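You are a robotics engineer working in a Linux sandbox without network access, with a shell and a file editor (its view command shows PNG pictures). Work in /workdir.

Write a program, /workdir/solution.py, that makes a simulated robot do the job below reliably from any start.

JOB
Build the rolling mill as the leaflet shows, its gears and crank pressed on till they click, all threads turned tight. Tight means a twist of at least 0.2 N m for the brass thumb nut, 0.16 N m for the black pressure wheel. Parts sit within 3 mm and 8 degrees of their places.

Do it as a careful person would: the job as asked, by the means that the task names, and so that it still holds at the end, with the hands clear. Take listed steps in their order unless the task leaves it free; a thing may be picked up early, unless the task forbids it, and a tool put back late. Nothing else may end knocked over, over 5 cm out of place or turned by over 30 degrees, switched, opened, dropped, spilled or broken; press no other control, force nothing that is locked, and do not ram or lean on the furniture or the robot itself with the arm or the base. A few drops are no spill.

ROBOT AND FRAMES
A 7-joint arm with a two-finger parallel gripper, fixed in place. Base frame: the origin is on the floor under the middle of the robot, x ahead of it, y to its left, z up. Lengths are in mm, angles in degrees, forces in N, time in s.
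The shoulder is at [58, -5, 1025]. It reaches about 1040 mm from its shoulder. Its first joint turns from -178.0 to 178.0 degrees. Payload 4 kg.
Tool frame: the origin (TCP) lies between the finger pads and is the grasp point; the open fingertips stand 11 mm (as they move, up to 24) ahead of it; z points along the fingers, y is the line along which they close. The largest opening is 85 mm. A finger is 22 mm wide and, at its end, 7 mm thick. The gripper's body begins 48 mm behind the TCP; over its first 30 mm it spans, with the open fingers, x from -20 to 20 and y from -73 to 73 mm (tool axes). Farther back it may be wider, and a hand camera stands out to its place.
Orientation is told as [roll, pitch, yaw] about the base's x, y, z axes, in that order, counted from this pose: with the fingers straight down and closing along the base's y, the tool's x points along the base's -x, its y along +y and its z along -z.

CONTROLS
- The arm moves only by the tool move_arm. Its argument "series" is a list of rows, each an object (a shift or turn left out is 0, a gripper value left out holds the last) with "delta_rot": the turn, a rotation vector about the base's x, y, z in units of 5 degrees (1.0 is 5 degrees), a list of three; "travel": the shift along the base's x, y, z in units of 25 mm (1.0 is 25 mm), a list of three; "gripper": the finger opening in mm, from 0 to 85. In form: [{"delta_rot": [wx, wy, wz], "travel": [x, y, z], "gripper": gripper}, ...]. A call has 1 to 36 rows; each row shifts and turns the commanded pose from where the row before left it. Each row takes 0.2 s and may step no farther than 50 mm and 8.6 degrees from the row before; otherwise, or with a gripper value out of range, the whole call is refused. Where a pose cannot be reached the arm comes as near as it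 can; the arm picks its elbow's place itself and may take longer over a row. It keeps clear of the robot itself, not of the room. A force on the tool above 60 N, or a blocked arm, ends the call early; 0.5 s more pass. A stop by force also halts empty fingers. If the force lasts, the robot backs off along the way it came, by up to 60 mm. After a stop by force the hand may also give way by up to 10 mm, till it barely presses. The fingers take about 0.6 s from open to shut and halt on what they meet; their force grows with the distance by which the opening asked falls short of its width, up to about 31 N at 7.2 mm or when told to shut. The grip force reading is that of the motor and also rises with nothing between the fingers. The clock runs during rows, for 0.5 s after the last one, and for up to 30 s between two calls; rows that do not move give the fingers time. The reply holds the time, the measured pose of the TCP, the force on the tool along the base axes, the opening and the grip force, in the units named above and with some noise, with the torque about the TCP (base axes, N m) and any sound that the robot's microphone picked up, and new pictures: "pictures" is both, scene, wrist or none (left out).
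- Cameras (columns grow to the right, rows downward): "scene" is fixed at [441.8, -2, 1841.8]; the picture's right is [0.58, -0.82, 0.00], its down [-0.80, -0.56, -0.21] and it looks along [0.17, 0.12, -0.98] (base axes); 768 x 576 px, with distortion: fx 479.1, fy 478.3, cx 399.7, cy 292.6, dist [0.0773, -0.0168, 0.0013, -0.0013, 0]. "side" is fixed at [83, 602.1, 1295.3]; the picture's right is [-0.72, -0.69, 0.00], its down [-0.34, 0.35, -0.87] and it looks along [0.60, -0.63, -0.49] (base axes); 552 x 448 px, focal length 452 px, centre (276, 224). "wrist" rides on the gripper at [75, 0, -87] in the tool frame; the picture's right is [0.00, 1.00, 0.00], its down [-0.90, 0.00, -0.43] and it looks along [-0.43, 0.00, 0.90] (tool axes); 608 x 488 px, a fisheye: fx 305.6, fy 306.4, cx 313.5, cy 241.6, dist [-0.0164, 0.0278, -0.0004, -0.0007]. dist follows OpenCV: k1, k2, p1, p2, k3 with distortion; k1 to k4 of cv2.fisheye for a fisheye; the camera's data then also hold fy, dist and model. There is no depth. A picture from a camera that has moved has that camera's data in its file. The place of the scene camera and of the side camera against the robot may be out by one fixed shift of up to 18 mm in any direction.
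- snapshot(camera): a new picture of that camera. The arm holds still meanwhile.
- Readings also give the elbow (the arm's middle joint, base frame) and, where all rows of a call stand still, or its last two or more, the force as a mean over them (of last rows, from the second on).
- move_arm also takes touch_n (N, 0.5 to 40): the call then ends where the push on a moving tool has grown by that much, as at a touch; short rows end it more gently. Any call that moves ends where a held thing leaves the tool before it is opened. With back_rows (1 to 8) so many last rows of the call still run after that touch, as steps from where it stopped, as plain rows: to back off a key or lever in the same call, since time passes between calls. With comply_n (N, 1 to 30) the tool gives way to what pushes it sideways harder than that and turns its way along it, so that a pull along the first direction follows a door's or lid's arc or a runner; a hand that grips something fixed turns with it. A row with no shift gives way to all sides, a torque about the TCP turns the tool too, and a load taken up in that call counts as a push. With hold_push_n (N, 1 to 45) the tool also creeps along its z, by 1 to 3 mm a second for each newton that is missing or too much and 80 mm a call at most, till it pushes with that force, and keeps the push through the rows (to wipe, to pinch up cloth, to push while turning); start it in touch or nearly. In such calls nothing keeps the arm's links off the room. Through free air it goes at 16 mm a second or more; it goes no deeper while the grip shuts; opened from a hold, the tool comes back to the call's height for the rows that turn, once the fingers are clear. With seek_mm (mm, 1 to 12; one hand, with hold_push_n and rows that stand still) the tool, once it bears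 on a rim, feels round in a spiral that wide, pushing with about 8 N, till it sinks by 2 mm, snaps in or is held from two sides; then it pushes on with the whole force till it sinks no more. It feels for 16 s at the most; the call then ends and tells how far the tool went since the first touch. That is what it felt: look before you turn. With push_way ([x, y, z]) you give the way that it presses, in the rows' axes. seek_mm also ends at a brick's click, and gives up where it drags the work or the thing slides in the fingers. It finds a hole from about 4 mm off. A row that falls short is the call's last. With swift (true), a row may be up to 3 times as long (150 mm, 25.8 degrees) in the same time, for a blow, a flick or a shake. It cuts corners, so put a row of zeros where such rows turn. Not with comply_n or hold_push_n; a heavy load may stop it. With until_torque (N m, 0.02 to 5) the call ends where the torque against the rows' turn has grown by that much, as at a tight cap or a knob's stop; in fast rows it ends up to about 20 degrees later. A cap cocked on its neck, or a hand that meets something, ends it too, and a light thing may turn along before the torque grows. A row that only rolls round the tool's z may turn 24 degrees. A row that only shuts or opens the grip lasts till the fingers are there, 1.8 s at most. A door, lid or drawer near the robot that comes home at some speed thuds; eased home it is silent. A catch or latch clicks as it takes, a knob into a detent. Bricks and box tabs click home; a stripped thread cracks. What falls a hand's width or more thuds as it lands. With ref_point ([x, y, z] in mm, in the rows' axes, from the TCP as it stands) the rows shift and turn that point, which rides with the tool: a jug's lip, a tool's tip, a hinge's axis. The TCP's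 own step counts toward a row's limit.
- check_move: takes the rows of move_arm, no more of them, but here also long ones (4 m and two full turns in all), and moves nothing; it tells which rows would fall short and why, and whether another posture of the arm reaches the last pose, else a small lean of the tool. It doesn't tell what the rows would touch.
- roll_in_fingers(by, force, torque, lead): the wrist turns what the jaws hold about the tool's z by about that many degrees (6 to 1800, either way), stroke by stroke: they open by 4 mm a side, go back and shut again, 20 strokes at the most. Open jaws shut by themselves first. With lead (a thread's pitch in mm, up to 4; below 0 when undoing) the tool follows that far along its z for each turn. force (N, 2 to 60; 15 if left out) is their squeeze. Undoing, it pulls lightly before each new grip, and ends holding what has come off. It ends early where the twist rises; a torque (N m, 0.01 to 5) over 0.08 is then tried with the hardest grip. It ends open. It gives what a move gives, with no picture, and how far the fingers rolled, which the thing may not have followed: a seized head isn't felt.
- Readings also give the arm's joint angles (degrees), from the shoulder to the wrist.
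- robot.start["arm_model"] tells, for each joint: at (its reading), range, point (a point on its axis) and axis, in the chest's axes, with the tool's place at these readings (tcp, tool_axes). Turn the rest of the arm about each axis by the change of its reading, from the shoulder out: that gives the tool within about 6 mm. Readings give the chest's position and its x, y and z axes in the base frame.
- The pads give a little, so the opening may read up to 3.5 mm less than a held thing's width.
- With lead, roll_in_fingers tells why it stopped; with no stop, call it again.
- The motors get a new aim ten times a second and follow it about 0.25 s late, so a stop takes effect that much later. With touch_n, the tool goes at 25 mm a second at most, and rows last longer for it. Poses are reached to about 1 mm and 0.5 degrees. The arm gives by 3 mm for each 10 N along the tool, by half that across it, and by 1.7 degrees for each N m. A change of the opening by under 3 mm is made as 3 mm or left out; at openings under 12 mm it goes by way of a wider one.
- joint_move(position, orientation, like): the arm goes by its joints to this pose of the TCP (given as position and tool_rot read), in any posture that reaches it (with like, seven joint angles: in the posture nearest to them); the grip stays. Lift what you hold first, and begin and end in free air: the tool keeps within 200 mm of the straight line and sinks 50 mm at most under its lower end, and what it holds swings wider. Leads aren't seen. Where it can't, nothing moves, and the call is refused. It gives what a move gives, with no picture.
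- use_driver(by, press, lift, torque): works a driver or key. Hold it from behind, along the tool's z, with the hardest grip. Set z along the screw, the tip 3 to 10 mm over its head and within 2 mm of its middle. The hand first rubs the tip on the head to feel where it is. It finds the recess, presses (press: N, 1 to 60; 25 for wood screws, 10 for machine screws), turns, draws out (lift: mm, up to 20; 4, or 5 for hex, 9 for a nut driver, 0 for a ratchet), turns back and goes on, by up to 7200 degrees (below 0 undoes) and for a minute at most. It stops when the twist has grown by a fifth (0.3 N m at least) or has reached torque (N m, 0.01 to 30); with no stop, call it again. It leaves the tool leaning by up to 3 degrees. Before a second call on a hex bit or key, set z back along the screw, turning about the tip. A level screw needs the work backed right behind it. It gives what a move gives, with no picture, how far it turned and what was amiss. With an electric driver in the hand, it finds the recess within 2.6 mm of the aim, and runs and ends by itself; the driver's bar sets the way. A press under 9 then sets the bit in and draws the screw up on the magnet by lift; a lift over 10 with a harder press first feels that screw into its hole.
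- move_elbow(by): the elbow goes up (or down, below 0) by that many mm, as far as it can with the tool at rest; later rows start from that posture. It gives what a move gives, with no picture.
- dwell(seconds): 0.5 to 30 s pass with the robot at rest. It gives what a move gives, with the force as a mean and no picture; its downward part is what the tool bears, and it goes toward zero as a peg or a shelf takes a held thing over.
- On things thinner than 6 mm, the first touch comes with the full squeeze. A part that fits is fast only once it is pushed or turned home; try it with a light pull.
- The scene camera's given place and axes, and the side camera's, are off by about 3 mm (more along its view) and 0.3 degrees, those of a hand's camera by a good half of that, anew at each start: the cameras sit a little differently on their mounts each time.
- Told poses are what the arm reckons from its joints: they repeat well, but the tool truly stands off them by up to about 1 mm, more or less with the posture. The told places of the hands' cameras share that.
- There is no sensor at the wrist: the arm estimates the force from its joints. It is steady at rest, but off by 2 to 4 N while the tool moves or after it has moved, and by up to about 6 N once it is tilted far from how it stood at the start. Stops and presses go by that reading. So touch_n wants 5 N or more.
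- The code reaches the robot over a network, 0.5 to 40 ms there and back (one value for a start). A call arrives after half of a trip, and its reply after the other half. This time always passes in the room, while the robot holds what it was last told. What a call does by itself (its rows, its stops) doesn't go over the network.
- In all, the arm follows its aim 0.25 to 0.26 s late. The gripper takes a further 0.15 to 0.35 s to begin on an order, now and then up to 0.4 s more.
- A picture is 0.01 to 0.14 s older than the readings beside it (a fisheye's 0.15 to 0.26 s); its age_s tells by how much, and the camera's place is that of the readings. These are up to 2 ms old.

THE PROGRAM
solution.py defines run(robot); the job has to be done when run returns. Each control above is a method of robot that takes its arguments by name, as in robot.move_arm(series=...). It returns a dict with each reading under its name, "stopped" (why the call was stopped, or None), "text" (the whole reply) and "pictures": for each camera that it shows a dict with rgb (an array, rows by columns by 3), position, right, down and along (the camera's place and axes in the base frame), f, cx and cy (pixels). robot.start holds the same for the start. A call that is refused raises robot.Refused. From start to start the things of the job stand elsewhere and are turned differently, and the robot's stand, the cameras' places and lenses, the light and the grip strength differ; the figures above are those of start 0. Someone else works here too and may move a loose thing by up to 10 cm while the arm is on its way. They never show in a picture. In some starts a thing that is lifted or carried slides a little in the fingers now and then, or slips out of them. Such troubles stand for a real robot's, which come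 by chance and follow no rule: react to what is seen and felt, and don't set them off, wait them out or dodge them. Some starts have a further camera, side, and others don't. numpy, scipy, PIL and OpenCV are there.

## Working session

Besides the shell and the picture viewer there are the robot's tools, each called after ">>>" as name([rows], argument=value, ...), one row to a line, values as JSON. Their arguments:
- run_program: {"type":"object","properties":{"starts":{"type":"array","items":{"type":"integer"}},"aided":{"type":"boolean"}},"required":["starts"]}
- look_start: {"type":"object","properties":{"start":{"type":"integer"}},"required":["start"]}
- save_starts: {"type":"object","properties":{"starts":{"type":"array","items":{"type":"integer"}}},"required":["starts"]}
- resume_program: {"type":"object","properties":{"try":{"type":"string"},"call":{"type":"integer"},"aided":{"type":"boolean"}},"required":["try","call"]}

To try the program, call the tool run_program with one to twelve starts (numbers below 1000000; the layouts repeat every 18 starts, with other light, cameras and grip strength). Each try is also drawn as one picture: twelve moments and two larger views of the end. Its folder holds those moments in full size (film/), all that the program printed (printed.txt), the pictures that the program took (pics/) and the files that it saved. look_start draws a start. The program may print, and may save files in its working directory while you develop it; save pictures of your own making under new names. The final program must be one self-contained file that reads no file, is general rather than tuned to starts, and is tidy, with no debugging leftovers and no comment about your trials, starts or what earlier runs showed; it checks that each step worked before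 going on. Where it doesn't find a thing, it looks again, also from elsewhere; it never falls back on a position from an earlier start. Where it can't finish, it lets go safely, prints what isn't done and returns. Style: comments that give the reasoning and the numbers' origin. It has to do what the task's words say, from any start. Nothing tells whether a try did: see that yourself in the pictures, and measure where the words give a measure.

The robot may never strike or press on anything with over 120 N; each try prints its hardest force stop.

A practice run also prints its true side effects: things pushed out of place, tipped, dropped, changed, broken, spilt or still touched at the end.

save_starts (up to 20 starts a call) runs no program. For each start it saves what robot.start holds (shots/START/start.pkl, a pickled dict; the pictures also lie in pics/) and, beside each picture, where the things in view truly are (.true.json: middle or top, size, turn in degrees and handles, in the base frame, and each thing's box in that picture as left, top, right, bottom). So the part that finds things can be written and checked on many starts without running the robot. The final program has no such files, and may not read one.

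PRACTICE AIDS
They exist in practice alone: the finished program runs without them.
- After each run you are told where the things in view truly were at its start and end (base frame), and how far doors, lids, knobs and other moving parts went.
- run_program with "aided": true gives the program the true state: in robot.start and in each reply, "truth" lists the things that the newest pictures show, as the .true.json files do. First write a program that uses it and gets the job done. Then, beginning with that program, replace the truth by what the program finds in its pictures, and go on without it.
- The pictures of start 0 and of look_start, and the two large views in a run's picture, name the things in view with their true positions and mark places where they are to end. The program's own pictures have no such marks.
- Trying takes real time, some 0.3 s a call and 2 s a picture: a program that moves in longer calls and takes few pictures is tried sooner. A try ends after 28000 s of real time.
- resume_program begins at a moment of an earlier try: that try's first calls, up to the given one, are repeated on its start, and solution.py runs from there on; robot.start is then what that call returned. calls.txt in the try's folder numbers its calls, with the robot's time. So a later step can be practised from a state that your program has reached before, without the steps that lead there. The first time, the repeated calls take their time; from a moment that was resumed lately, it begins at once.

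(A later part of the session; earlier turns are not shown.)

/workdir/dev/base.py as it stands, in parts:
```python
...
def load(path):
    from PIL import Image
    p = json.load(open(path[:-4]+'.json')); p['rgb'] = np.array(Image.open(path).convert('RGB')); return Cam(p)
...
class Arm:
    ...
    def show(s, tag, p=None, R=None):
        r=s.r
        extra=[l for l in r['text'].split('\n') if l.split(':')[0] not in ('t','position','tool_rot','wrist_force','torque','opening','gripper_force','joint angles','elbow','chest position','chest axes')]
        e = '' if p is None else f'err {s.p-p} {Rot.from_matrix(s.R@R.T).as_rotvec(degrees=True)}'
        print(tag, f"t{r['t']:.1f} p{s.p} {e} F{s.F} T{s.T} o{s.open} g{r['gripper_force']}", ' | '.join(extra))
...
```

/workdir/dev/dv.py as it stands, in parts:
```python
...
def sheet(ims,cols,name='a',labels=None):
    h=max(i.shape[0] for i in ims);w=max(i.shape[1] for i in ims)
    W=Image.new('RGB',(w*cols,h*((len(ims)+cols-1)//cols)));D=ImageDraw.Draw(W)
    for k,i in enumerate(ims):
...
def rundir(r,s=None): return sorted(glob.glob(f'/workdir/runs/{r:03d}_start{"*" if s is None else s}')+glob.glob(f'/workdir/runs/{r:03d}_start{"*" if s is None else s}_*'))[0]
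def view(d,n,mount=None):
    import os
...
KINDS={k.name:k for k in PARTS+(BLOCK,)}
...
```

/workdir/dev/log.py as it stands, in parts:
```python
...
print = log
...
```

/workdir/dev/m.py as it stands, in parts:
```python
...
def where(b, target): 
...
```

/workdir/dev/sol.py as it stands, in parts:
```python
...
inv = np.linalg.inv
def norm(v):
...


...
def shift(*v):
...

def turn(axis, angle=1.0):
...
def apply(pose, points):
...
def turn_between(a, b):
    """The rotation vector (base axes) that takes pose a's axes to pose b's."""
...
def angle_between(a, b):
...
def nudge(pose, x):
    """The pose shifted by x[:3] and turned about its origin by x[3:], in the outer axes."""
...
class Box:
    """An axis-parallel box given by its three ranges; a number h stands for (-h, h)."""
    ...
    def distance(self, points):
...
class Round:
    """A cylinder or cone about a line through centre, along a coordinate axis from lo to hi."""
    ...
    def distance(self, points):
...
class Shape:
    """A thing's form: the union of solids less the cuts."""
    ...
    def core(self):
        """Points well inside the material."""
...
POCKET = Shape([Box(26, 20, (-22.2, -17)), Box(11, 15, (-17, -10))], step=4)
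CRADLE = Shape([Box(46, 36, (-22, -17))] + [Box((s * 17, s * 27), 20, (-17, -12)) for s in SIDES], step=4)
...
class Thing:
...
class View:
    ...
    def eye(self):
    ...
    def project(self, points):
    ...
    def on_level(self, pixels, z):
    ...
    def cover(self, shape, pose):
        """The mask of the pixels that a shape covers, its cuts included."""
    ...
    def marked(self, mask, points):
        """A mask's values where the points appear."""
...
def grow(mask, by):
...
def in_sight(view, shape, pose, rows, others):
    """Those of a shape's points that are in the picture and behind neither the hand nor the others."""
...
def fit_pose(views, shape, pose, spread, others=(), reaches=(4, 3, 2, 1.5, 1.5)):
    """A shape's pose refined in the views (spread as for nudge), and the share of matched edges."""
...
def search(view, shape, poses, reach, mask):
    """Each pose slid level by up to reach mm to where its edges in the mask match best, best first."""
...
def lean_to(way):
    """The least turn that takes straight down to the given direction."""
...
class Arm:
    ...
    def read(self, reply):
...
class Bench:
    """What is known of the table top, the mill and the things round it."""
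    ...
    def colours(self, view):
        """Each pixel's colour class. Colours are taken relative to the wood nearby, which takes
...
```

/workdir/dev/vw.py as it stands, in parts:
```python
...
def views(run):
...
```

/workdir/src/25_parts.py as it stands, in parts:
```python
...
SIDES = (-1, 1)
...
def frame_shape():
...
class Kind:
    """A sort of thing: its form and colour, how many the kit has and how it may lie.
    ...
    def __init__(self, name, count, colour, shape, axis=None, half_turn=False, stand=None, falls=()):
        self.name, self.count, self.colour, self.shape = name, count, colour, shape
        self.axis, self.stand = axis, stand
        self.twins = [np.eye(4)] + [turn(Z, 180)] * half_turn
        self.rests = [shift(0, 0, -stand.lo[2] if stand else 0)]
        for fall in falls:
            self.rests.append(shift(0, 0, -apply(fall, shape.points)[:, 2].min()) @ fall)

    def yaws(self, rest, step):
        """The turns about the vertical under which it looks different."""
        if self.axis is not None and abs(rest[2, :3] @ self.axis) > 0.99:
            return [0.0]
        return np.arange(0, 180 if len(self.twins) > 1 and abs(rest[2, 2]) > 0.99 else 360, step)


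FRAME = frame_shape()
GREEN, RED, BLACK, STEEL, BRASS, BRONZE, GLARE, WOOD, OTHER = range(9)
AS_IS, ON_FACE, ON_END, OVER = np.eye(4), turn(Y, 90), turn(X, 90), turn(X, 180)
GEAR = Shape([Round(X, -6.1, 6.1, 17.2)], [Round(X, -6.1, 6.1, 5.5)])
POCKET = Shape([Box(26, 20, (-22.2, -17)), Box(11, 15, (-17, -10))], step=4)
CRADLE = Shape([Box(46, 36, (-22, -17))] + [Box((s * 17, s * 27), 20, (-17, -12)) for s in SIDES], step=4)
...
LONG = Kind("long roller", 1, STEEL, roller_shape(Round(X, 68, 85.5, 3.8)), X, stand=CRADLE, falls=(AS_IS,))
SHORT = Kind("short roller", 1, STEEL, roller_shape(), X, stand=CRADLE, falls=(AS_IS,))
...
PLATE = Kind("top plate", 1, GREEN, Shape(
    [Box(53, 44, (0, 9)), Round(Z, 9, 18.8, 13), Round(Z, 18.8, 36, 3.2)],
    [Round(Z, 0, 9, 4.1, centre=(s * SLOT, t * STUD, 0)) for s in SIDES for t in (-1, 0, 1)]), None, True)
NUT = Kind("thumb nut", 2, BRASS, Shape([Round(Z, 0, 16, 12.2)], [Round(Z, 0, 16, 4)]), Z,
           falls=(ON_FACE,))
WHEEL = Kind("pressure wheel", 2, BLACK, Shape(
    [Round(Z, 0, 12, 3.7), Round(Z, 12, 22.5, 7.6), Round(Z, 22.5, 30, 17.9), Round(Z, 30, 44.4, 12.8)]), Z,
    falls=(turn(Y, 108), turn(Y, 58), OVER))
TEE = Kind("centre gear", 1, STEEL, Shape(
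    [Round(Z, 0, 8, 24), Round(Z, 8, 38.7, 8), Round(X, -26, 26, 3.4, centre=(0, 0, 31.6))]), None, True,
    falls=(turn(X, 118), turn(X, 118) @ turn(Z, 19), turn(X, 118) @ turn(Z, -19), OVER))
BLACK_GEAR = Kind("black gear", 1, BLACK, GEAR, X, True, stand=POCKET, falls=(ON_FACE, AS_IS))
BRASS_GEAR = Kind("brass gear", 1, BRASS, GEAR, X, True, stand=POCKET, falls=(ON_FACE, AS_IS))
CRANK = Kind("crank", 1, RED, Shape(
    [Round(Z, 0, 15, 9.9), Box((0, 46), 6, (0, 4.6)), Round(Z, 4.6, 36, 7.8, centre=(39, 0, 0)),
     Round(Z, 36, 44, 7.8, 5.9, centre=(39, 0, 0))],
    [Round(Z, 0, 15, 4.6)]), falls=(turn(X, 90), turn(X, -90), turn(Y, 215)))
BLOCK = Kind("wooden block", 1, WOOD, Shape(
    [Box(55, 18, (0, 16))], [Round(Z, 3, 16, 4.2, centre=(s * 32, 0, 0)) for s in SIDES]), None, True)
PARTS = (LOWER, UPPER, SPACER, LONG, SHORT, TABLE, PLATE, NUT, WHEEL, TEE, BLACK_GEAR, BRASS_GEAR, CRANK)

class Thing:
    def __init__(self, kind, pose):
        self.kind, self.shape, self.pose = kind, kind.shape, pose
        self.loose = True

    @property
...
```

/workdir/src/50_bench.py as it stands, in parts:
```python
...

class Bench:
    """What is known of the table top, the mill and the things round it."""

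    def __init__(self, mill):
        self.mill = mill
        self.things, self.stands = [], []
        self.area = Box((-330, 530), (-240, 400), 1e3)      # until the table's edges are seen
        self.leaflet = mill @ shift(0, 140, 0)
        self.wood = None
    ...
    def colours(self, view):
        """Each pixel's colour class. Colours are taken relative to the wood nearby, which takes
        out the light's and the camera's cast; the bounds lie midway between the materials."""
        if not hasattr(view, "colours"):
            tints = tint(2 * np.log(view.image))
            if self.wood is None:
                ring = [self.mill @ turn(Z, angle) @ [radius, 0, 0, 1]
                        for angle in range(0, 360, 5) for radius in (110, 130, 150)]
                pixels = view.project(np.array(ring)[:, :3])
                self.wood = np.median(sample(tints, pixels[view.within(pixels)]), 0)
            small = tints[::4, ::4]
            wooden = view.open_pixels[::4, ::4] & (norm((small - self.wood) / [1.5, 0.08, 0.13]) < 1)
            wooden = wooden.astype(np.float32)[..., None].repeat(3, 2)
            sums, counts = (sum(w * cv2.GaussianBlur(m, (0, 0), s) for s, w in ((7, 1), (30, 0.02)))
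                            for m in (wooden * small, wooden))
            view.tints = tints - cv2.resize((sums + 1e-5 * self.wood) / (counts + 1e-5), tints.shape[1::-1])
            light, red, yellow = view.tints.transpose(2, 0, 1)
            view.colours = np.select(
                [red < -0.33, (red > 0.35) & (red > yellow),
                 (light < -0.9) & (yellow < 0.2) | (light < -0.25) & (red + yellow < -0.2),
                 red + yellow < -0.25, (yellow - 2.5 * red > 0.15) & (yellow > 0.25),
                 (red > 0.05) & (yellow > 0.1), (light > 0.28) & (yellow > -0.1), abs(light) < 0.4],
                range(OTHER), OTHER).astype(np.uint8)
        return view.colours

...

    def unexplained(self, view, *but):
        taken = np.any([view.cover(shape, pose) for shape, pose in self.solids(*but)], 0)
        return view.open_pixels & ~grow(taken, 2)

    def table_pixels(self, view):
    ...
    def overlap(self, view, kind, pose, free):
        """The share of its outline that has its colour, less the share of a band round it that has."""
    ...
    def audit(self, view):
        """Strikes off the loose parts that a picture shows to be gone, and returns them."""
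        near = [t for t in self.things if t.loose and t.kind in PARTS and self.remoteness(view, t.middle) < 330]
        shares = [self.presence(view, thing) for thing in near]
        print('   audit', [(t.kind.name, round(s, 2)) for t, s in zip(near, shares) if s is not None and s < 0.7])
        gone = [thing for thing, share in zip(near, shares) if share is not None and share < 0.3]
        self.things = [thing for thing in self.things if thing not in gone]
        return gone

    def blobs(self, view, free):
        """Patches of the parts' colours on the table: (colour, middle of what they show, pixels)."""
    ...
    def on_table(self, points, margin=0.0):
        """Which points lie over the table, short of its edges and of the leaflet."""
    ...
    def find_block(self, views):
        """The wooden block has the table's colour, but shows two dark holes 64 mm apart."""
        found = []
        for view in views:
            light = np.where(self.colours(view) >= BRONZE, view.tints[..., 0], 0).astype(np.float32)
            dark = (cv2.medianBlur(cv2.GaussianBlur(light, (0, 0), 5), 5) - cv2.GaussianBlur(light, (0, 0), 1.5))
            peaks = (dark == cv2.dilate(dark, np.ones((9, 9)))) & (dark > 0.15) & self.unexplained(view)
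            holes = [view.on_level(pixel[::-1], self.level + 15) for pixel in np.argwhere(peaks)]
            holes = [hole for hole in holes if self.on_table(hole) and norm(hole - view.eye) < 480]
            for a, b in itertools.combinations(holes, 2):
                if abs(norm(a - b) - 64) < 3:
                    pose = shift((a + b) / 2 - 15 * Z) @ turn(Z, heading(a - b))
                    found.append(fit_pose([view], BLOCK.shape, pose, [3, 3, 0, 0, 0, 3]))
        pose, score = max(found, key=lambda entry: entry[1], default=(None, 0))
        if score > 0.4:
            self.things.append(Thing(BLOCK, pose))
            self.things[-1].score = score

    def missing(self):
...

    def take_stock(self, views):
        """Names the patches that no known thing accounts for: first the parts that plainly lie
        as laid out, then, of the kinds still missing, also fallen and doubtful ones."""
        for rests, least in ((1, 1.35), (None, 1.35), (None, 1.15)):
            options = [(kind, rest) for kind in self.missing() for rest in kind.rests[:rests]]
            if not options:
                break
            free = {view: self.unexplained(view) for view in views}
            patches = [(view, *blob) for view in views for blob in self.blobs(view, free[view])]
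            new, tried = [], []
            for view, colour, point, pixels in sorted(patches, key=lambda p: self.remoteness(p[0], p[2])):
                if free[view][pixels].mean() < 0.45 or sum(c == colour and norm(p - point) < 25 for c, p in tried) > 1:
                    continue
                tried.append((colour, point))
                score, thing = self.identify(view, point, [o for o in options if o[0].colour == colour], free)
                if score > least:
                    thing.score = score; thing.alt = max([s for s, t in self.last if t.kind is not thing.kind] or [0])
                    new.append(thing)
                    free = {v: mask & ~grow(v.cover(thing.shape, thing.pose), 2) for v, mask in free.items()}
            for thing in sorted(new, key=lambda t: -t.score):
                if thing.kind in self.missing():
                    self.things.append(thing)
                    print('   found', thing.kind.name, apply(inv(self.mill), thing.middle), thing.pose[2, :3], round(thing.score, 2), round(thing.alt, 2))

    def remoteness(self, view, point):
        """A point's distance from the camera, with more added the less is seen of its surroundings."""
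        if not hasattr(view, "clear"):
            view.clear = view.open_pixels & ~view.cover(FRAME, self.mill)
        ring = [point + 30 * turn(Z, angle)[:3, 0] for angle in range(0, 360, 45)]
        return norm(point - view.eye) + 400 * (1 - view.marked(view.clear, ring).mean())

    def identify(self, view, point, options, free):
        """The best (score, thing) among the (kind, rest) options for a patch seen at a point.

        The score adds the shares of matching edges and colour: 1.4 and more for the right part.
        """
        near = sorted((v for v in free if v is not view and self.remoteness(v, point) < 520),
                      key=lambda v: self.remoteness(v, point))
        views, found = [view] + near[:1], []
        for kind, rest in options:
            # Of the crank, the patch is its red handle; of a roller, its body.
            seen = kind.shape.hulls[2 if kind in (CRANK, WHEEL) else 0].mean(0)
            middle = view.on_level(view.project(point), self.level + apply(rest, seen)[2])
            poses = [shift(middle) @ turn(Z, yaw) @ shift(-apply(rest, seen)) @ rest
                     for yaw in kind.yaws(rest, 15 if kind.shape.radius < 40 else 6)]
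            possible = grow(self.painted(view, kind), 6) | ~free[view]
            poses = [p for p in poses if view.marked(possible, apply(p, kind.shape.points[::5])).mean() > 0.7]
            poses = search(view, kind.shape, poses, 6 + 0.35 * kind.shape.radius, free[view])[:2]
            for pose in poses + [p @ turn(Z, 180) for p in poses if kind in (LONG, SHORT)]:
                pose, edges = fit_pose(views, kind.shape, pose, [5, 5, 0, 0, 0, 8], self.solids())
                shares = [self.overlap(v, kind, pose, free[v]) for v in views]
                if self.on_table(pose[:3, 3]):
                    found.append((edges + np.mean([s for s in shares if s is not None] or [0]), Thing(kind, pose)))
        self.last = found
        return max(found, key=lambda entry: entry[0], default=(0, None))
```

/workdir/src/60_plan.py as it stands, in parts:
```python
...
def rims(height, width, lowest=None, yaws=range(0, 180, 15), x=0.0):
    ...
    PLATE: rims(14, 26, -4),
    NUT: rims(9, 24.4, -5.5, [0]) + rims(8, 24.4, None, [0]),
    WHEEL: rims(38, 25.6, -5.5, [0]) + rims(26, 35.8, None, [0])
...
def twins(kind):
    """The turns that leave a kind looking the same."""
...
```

View /workdir/pics/a.png

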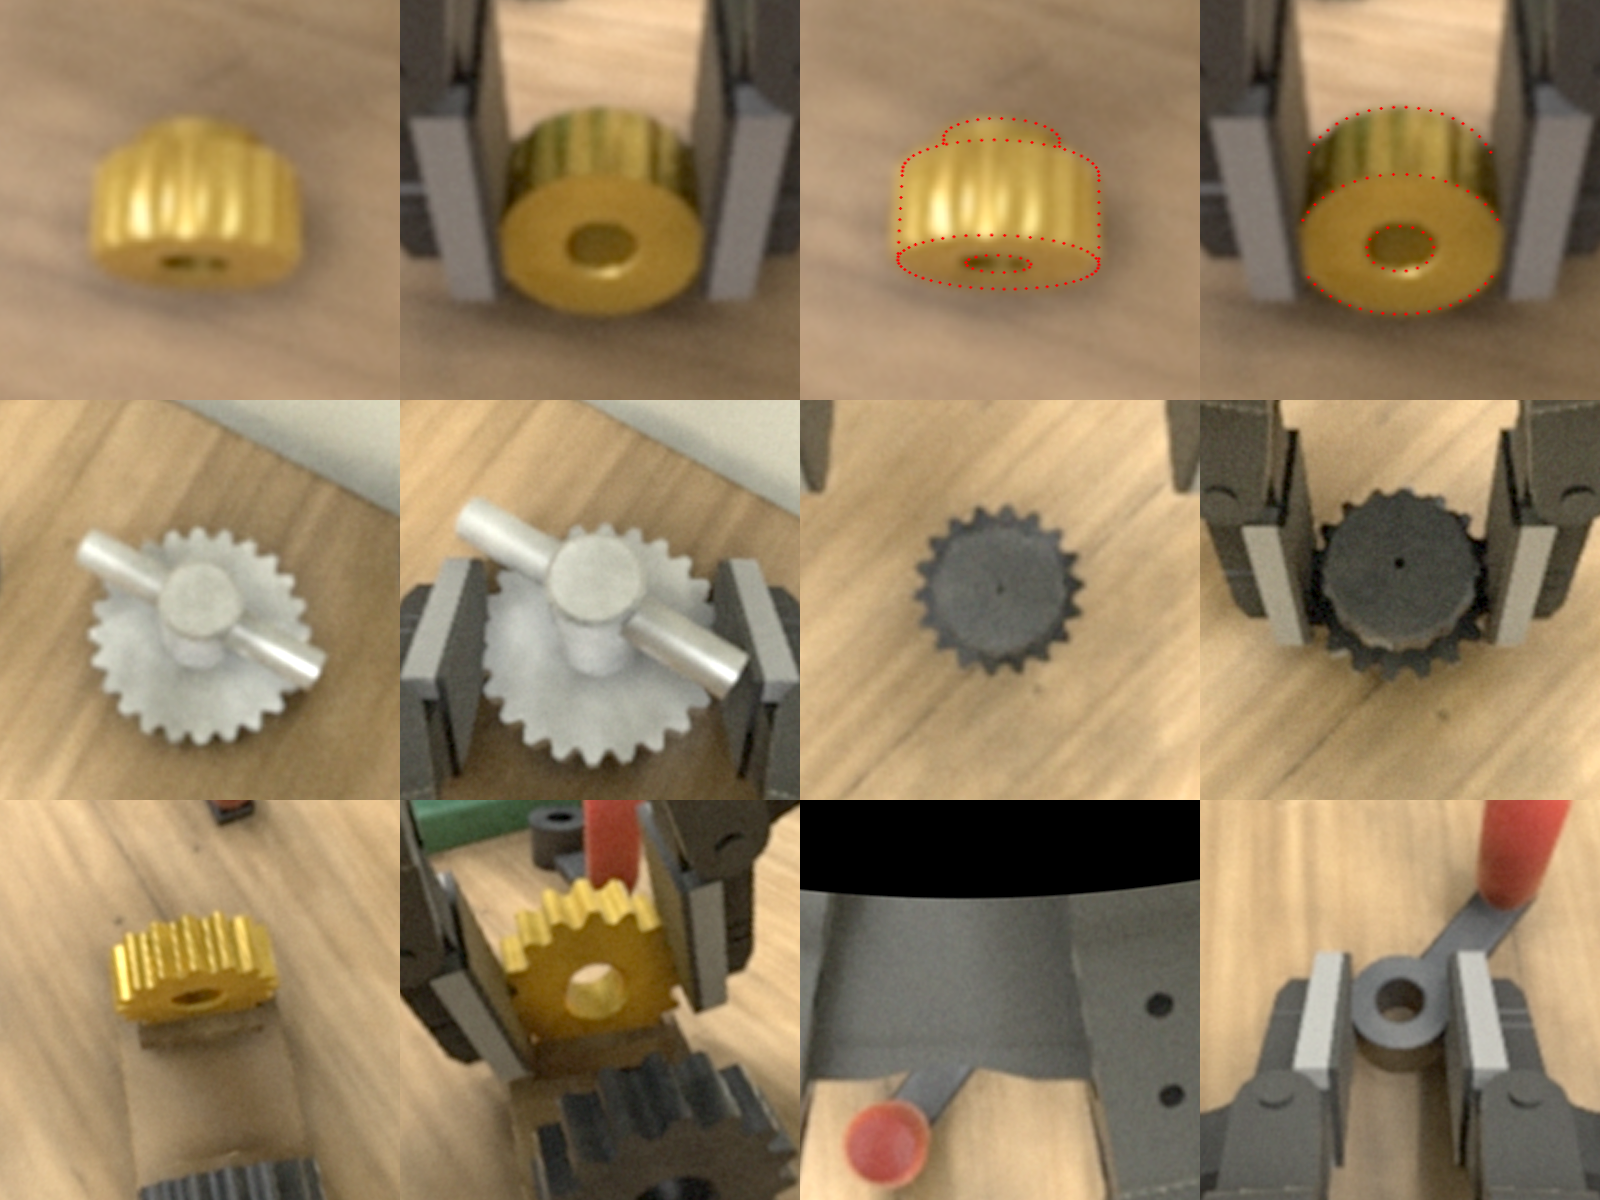

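```bash
cd /workdir/dev; cat >> dv.py <<'E'
def ckbench(d,n):
    c=pickle.load(open(f'{d}/ck{n}.pkl','rb'));B=Bench(c['mill']);B.area.lo,B.area.hi,B.leaflet,B.wood=c['lo'],c['hi'],c['leaflet'],c['wood']
    B.stands=[(POCKET if k else CRADLE,p) for k,p in c['stands']]
    for name,pose,loose in c['things']: B.things.append(Thing(KINDS[name],pose));B.things[-1].loose=loose
    return B
PAL=np.array([[0,160,0],[255,0,0],[0,0,0],[150,200,255],[255,255,0],[255,130,0],[255,255,255],[120,100,80],[160,0,160]],np.uint8)
E
python - <<'E'
from dv import *
ims=[];ims2=[]
for s,ck,n in ((3,193,76),(9,117,50),(0,291,104),(3,26,18)):
    d=rundir(19,s);B=ckbench(d,ck);v=view(d,n)
    c=v.project(apply(B.mill,[0,0,70])).astype(int);x=np.clip(c[0]-150,0,308);y=np.clip(c[1]-150,0,188)
    f=lambda im:cv2.resize(im[y:y+300,x:x+300],(420,420),interpolation=cv2.INTER_NEAREST)
    ims.append(f(v.rgb));ims2.append(f(PAL[B.colours(v)]))
sheet(ims+ims2,4)
E
```

```text
(no output)
```

View /workdir/pics/a.png

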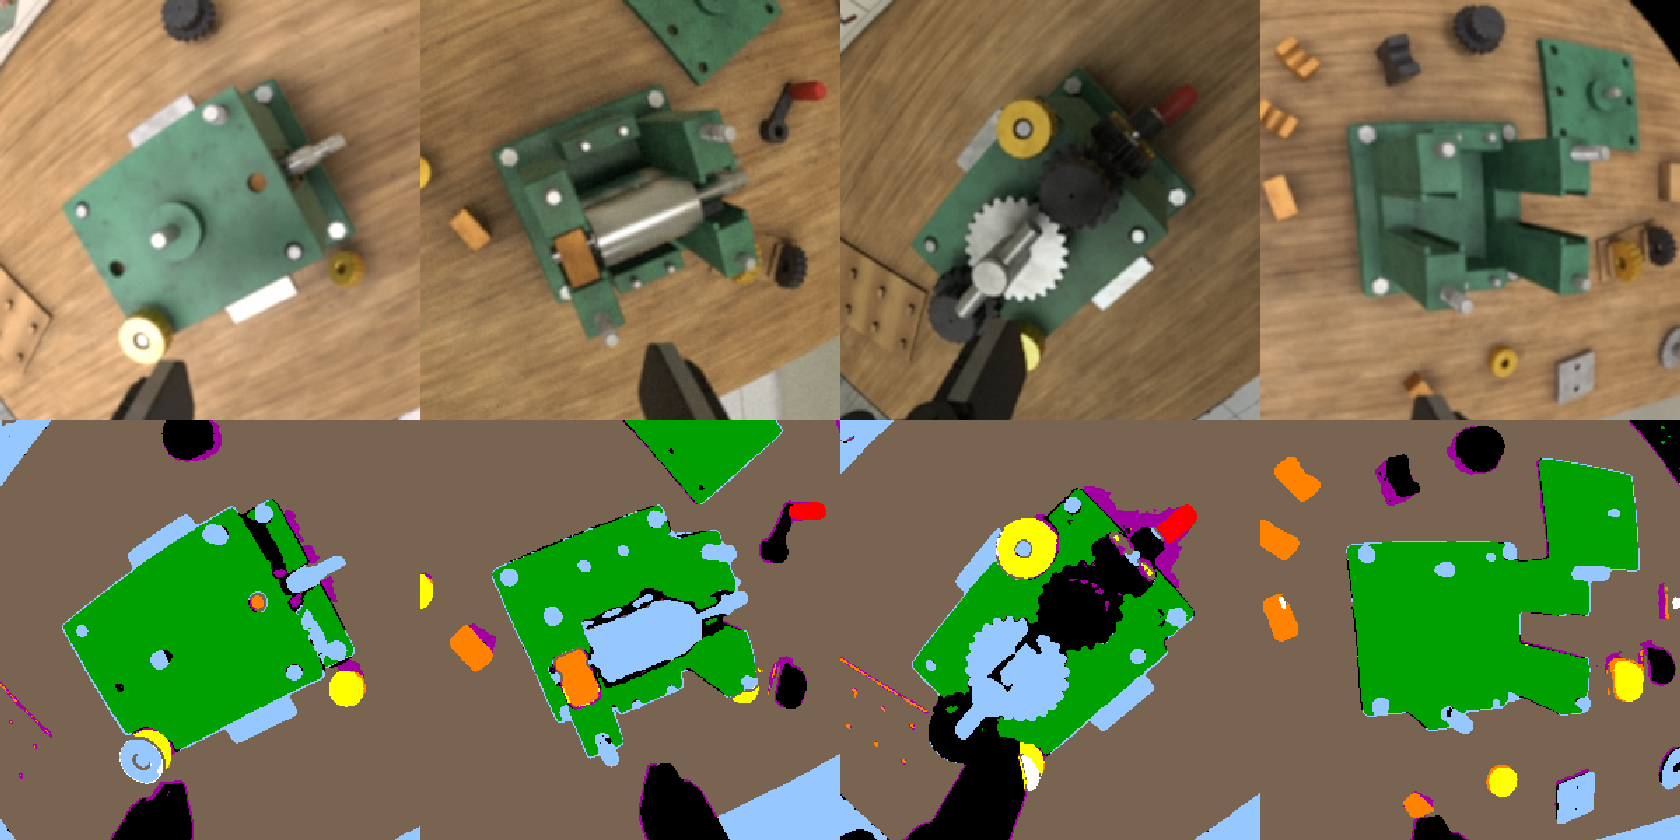

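```bash
cd /workdir
python - <<'E'
import re
def sub(f,a,b,n=1):
    s=open('src/'+f).read(); assert s.count(a)>=1,(f,a); open('src/'+f,'w').write(s.replace(a,b) if n==0 else s.replace(a,b,n))
# parts
sub('25_parts.py','''NUT = Kind("thumb nut", 2, BRASS, Shape([Round(Z, 0, 16, 12.2)], [Round(Z, 0, 16, 4)]), Z,
           falls=(ON_FACE,))''','''NUT = Kind("thumb nut", 2, BRASS, Shape([Round(Z, 5, 16, 12.2), Round(Z, 0, 5, 7.3)], [Round(Z, 0, 16, 4)]), Z,
           falls=(ON_FACE, turn(Y, 45), OVER))''')
sub('25_parts.py','''FRAME = frame_shape()
GREEN, RED, BLACK, STEEL, BRASS, BRONZE, GLARE, WOOD, OTHER = range(9)
''','''FRAME = frame_shape()
FITTINGS = Shape([solid for solid in FRAME.solids if isinstance(solid, Round)]      # the frame's bare steel
                 + [Round(Z, 16, 21, 6, centre=(s * 57, t * 53, 0)) for s in SIDES for t in SIDES])
GREEN, RED, BLACK, STEEL, BRASS, BRONZE, GLARE, WOOD, OTHER = range(9)
''')
sub('25_parts.py','''        self.axis, self.stand = axis, stand
''','''        self.axis, self.stand = axis, stand
        self.family = {RED: BLACK, STEEL: BLACK, BRASS: BRONZE}.get(colour, colour)     # colours that blend
''')
sub('25_parts.py','''PARTS = (''','''PATCH = Kind("patch of colour", 0, OTHER, Shape([Round(Z, -10, 15, 18)]))
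TOOTHED = (WHEEL, TEE, BLACK_GEAR, BRASS_GEAR)
PARTS = (''')
sub('25_parts.py','''        self.loose = True
''','''        self.loose = True           # not yet built in
        self.examined = False       # seen close by from several sides, as it now lies
''')
sub('60_plan.py','NUT: rims(9, 24.4, -5.5, [0]) + rims(8, 24.4, None, [0]),','NUT: rims(10.5, 24.4, -7, [0]) + rims(10.5, 24.4, None, [0]) + [(shift(0, 0, 8) @ turn(X, 90), 16, None)],')
# bench
sub('50_bench.py','''            view.colours = np.select(
                [red < -0.33, (red > 0.35) & (red > yellow),
                 (light < -0.9) & (yellow < 0.2) | (light < -0.25) & (red + yellow < -0.2),
                 red + yellow < -0.25, (yellow - 2.5 * red > 0.15) & (yellow > 0.25),
                 (red > 0.05) & (yellow > 0.1), (light > 0.28) & (yellow > -0.1), abs(light) < 0.4],
                range(OTHER), OTHER).astype(np.uint8)''','''            # Where yellow metal mirrors the lamp, the sensor's red is full and the tint is lost.
            burnt = (view.rgb[..., 0] > 248) & (view.rgb[..., 2] < 0.85 * view.rgb[..., 1])
            view.colours = np.select(
                [(red < -0.33) & ~burnt, (red > 0.35) & (red > yellow),
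                 (light < -0.9) & (yellow < 0.2) | (light < -0.25) & (red + yellow < -0.2),
                 (red + yellow < -0.25) & ~burnt, (yellow - 2.5 * red > 0.15) & (yellow > 0.25),
                 (red > 0.05) & (yellow > 0.1), (light > 0.28) & ((yellow > -0.1) | burnt), abs(light) < 0.4],
                range(OTHER), OTHER).astype(np.uint8)''')
sub('50_bench.py','''    def unexplained(self, view, *but):
        taken = np.any([view.cover(shape, pose) for shape, pose in self.solids(*but)], 0)
        return view.open_pixels & ~grow(taken, 2)
''','''    def unexplained(self, view, kind=None):
        """The pixels that no known thing accounts for. With a kind, only the things count that
        could be taken for it, so that it is also found on top of others."""
        solids = self.solids() if kind is None else [(FRAME if kind is PLATE else FITTINGS, self.mill)] + [
            (t.shape, t.pose) for t in self.things if t.kind.family == kind.family]
        return view.open_pixels & ~grow(np.any([view.cover(shape, pose) for shape, pose in solids], 0), 2)
''')
s=open('src/50_bench.py').read()
a=s.index('    def take_stock(');b=s.index('    def remoteness(')
s=s[:a]+'''    def take_stock(self, views):
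        """Names the parts that plainly lie as they were laid out. The second round is for the
        kinds whose patch first went to a like one, the third for the rollers, which score less."""
        for kinds, least in ((PARTS, 1.35), (PARTS, 1.35), ((LONG, SHORT), 1.15)):
            options = [(kind, kind.rests[0]) for kind in self.missing() if kind in kinds]
            if not options:
                break
            free = {view: self.unexplained(view) for view in views}
            patches = [(view, *blob) for view in views for blob in self.blobs(view, free[view])]
            new, tried = [], []
            for view, colour, point, pixels in sorted(patches, key=lambda p: self.remoteness(p[0], p[2])):
                if free[view][pixels].mean() < 0.45 or sum(c == colour and norm(p - point) < 25 for c, p in tried) > 1:
                    continue
                tried.append((colour, point))
                near = sorted((v for v in views if v is not view and self.remoteness(v, point) < 520),
                              key=lambda v: self.remoteness(v, point))
                score, thing = best(match for kind, rest in options if kind.colour == colour
                                    for match in self.resting([view] + near[:1], free, kind, rest, point))
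                if score > least:
                    new.append((score, thing))
                    free = {v: mask & ~grow(v.cover(thing.shape, thing.pose), 2) for v, mask in free.items()}
            for score, thing in sorted(new, key=lambda entry: -entry[0]):
                if thing.kind in self.missing():
                    self.things.append(thing)
                    print('   found', thing.kind.name, apply(inv(self.mill), thing.middle), round(score, 2)) #DEV

'''+s[b:s.index('    def identify(')]+'''    def match(self, views, free, kind, pose, spread):
        """(score, thing) for a part fitted to the views from a first guess of its pose.

        The score adds the shares of matching edges and colour: about 1.6 for the right part,
        and 1.3 for a toothed one seen so near that its teeth show.
        """
        pose, edges = fit_pose(views, kind.shape, pose, spread, self.solids())
        shares = [self.overlap(view, kind, pose, free[view]) for view in views]
        score = edges + np.mean([share for share in shares if share is not None] or [0])
        return score * self.on_table(pose[:3, 3], -10), Thing(kind, pose)

    def resting(self, views, free, kind, rest, point):
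        """The matches for a part that lies in a rest on the table, where the first view shows a point."""
        view = views[0]
        # Of the crank, the patch is its red handle; of a roller, its body.
        seen = kind.shape.hulls[2 if kind in (CRANK, WHEEL) else 0].mean(0)
        middle = view.on_level(view.project(point), self.level + apply(rest, seen)[2])
        poses = [shift(middle) @ turn(Z, yaw) @ shift(-apply(rest, seen)) @ rest
                 for yaw in kind.yaws(rest, 15 if kind.shape.radius < 40 else 6)]
        possible = grow(self.painted(view, kind), int(7 * view.f[0] / norm(middle - view.eye))) | ~free[view]
        poses = [p for p in poses if view.marked(possible, apply(p, kind.shape.points[::5])).mean() > 0.7]
        poses = search(view, kind.shape, poses, 6 + 0.35 * kind.shape.radius, free[view])[:2]
        poses += [pose @ turn(Z, 180) for pose in poses if kind in (LONG, SHORT)]
        return [self.match(views, free, kind, pose, [5, 5, 0, 0, 0, 8]) for pose in poses]

    def votes(self, views, kind, points):
        """For each point, the views that show a kind's colour there, less those that see through it."""
        rows, votes = np.c_[points, np.arange(len(points))], np.zeros(len(points))
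        around = Shape([Box(*zip(points.min(0) - 1, points.max(0) + 1))], step=50)
        for view in views:
            painted = self.painted(view, kind)
            votes += view.marked(painted & self.unexplained(view, kind), points)
            bare = in_sight(view, around, np.eye(4), rows[~view.marked(painted, points)], self.solids())
            votes[bare[:, 3].astype(int)] -= 1
        taken = np.any([shape.distance(apply(inv(pose), points)) < -1 for shape, pose in self.solids()], 0)
        return np.where(taken | (points[:, 2] < self.level - 1), -len(views), votes)

    def leads(self, views):
        """(kind, point) for the patches in the views that may be missing parts, at any height."""
        for kind, view in itertools.product(self.missing(), views):
            for colour, point, _ in self.blobs(view, self.unexplained(view, kind)):
                if colour == kind.colour:
                    ray = np.array([view.on_level(view.project(point), self.level + z) for z in range(4, 160, 4)])
                    votes = self.votes(views, kind, ray)
                    if votes.max() > 0:
                        yield kind, ray[votes == votes.max()][:8].mean(0)

    def lying_anyhow(self, views, free, kind, point):
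        """The matches for a part near a point that may lean on something or lie on top of it.

        Random poses are jostled toward where the views' outlines of it overlap."""
        shape, rng = kind.shape, np.random.default_rng(0)
        step = (shape.radius + 25) / 20
        grid = point + step * (np.indices((41, 41, 41)).reshape(3, -1).T - 20)
        votes = ndimage.gaussian_filter(self.votes(views, kind, grid).reshape(41, 41, 41), 0.7)
        points = np.vstack([rng.permutation(shape.points)[:120], shape.core[:40]]) - shape.middle
        turns = Rotation.random(1500, random_state=0).as_matrix()
        places = np.tile(grid[votes.ravel() > votes.max() - 0.5].mean(0), (1500, 1))
        worth = np.full(1500, -np.inf)
        for size in np.geomspace(0.25, 0.02, 60):
            new_turns = Rotation.from_rotvec(rng.normal(0, size, places.shape)).as_matrix() @ turns
            new_places = places + rng.normal(0, 0.5 * size * shape.radius, places.shape)
            cells = (new_turns @ points.T + (new_places - point)[..., None]) / step + 20
            new = ndimage.map_coordinates(votes, cells.swapaxes(0, 1), order=1, mode="nearest").mean(1)
            up = new > worth
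            turns[up], places[up], worth[up] = new_turns[up], new_places[up], new[up]
            keep = np.argsort(-worth)[:max(60, len(worth) * 14 // 15)]
            turns, places, worth = turns[keep], places[keep], worth[keep]
        poses = []
        for axes, place in zip(turns, places):
            pose = shift(place - axes @ shape.middle)
            pose[:3, :3] = axes
            if all(kind.turned(pose, other) > 15 for other in poses):
                poses.append(pose)
        spread = [5, 5, 5, 10, 10, 10]
        poses = [fit_pose(views, shape, pose, spread, self.solids(), (6, 4))[0] for pose in poses[:8]]
        return [self.match(views, free, kind, pose, spread) for pose in poses]

    def make_out(self, views, kind, point):
        """The best match for a part in close views of a point; a plain rest is given the benefit."""
        free = {view: self.unexplained(view, kind) for view in views}
        score, thing = best(self.lying_anyhow(views, free, kind, point))
        found = [(score - 0.1, thing)]
        for rest in kind.rests:
            found += self.resting(views, free, kind, rest, point)
            # Also the rest that is nearest to the free pose.
            pose = min(thing.pose @ twins(kind), key=lambda p: angle_between(p[2, :3], rest[2, :3]))
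            pose = nudge(pose @ shift(kind.shape.middle), np.r_[0, 0, 0, turn_between(lean_to(-(pose @ inv(rest))[:3, 2]), AS_IS)])
            pose[2, 3] = self.level + apply(rest, kind.shape.middle)[2]
            found.append(self.match(views, free, kind, pose @ shift(-kind.shape.middle), [5, 5, 0, 0, 0, 8]))
        print('   make_out', kind.name, [(round(float(s), 2), round(angle_between(Z, t.pose[:3, 2])), round(t.middle[2] - self.level)) for s, t in found[:1] + sorted(found[1:], key=lambda e: -e[0])[:4]]) #DEV
        return best(found)
'''
s=s.replace('''        pose, score = max(found, key=lambda entry: entry[1], default=(None, 0))
        if score > 0.4:
            self.things.append(Thing(BLOCK, pose))
            self.things[-1].score = score
''','''        pose, score = max(found, key=lambda entry: entry[1], default=(None, 0))
        if score > 0.4:
            self.things.append(Thing(BLOCK, pose))
''').replace('''class Bench:''','''def best(matches):
    return max(matches, key=lambda match: match[0], default=(0, None))


class Bench:''').replace('''if s is not None and s < 0.7])
''','''if s is not None and s < 0.7]) #DEV
''')
open('src/50_bench.py','w').write(s)
sub('25_parts.py','''    def yaws(self, rest, step):''','''    def turned(self, a, b):
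        """The angle between two of its poses, leaving out the turns that make no difference."""
        if self.axis is None:
            return min(norm(turn_between(a @ twin, b)) for twin in self.twins)
        return min(angle_between((a @ twin)[:3, :3] @ self.axis, b[:3, :3] @ self.axis) for twin in self.twins)

    def yaws(self, rest, step):''')
E
cd dev; ./build.sh log.py ck.py; cat t.py; python - <<'E'
from dv import *
import time
d=rundir(19,3);B=ckbench(d,193)
vs=[view(d,n) for n in (76,77)]
t=time.time()
L=list(B.leads(vs));print([(k.name,apply(inv(B.mill),p)) for k,p in L],time.time()-t)
vs=[view(d,78)]+vs
s,th=B.make_out(vs,*L[0]);print(s,apply(inv(B.mill),th.middle),time.time()-t)
E
```

```text
from dv import *
import sys,time
cv2.setNumThreads(1)
for s in range(int(sys.argv[1]),18,2):
    t0=time.time();d=sdir(s);vs=[view(d,n) for n in range(3,len(glob.glob(d+'/v/*'))+1)];B=Bench(shift(0,0,-.7)@np.load(d+'/F2.npy'))
    B.map_table(vs);B.take_stock(vs);B.find_block(vs);L=inv(B.mill)@B.leaflet
    w=sorted([t for t in B.things if t.kind is not BLOCK],key=lambda t:t.score);m=min(w,key=lambda t:t.score-t.alt)
    print(s,B.area.lo[:2],B.area.hi[:2],L[:2,3].round(),round(heading(L[:3,0])),'MISS',[k.name for k in B.missing()],[(t.kind.name[:5],round(float(t.score),2)) for t in w[:2]+B.things[-1:]],m.kind.name[:5],'%.2f'%(m.score-m.alt),'%.0fs'%(time.time()-t0))
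    Image.fromarray(ortho(B,vs)).save(f'/tmp/o{s}.png')
    pickle.dump((B.mill,B.area.lo,B.area.hi,B.leaflet,[(t.kind.name,t.pose) for t in B.things]),open(f'/workdir/dev/layout{s}.pkl','wb'))
    T={t.kind:t for t in B.things}
    if SHORT in T and LONG in T and norm((inv(T[LONG].pose)@T[SHORT].pose)[:2,3]-[0,70])>2: print(s,'PAIR',(inv(T[LONG].pose)@T[SHORT].pose)[:2,3])
[('thumb nut', array([ 48.09, -80.48,  18.  ])), ('thumb nut', array([ 46.71, -82.47,  18.  ]))] 0.17186331748962402
   make_out thumb nut [(1.04, 83, 12), (1.75, 45, 11), (1.74, 45, 11), (1.49, 0, 8), (1.49, 0, 8)]
1.7547419593115259 [ 48.74 -83.65  10.8 ] 2.6514124870300293
```

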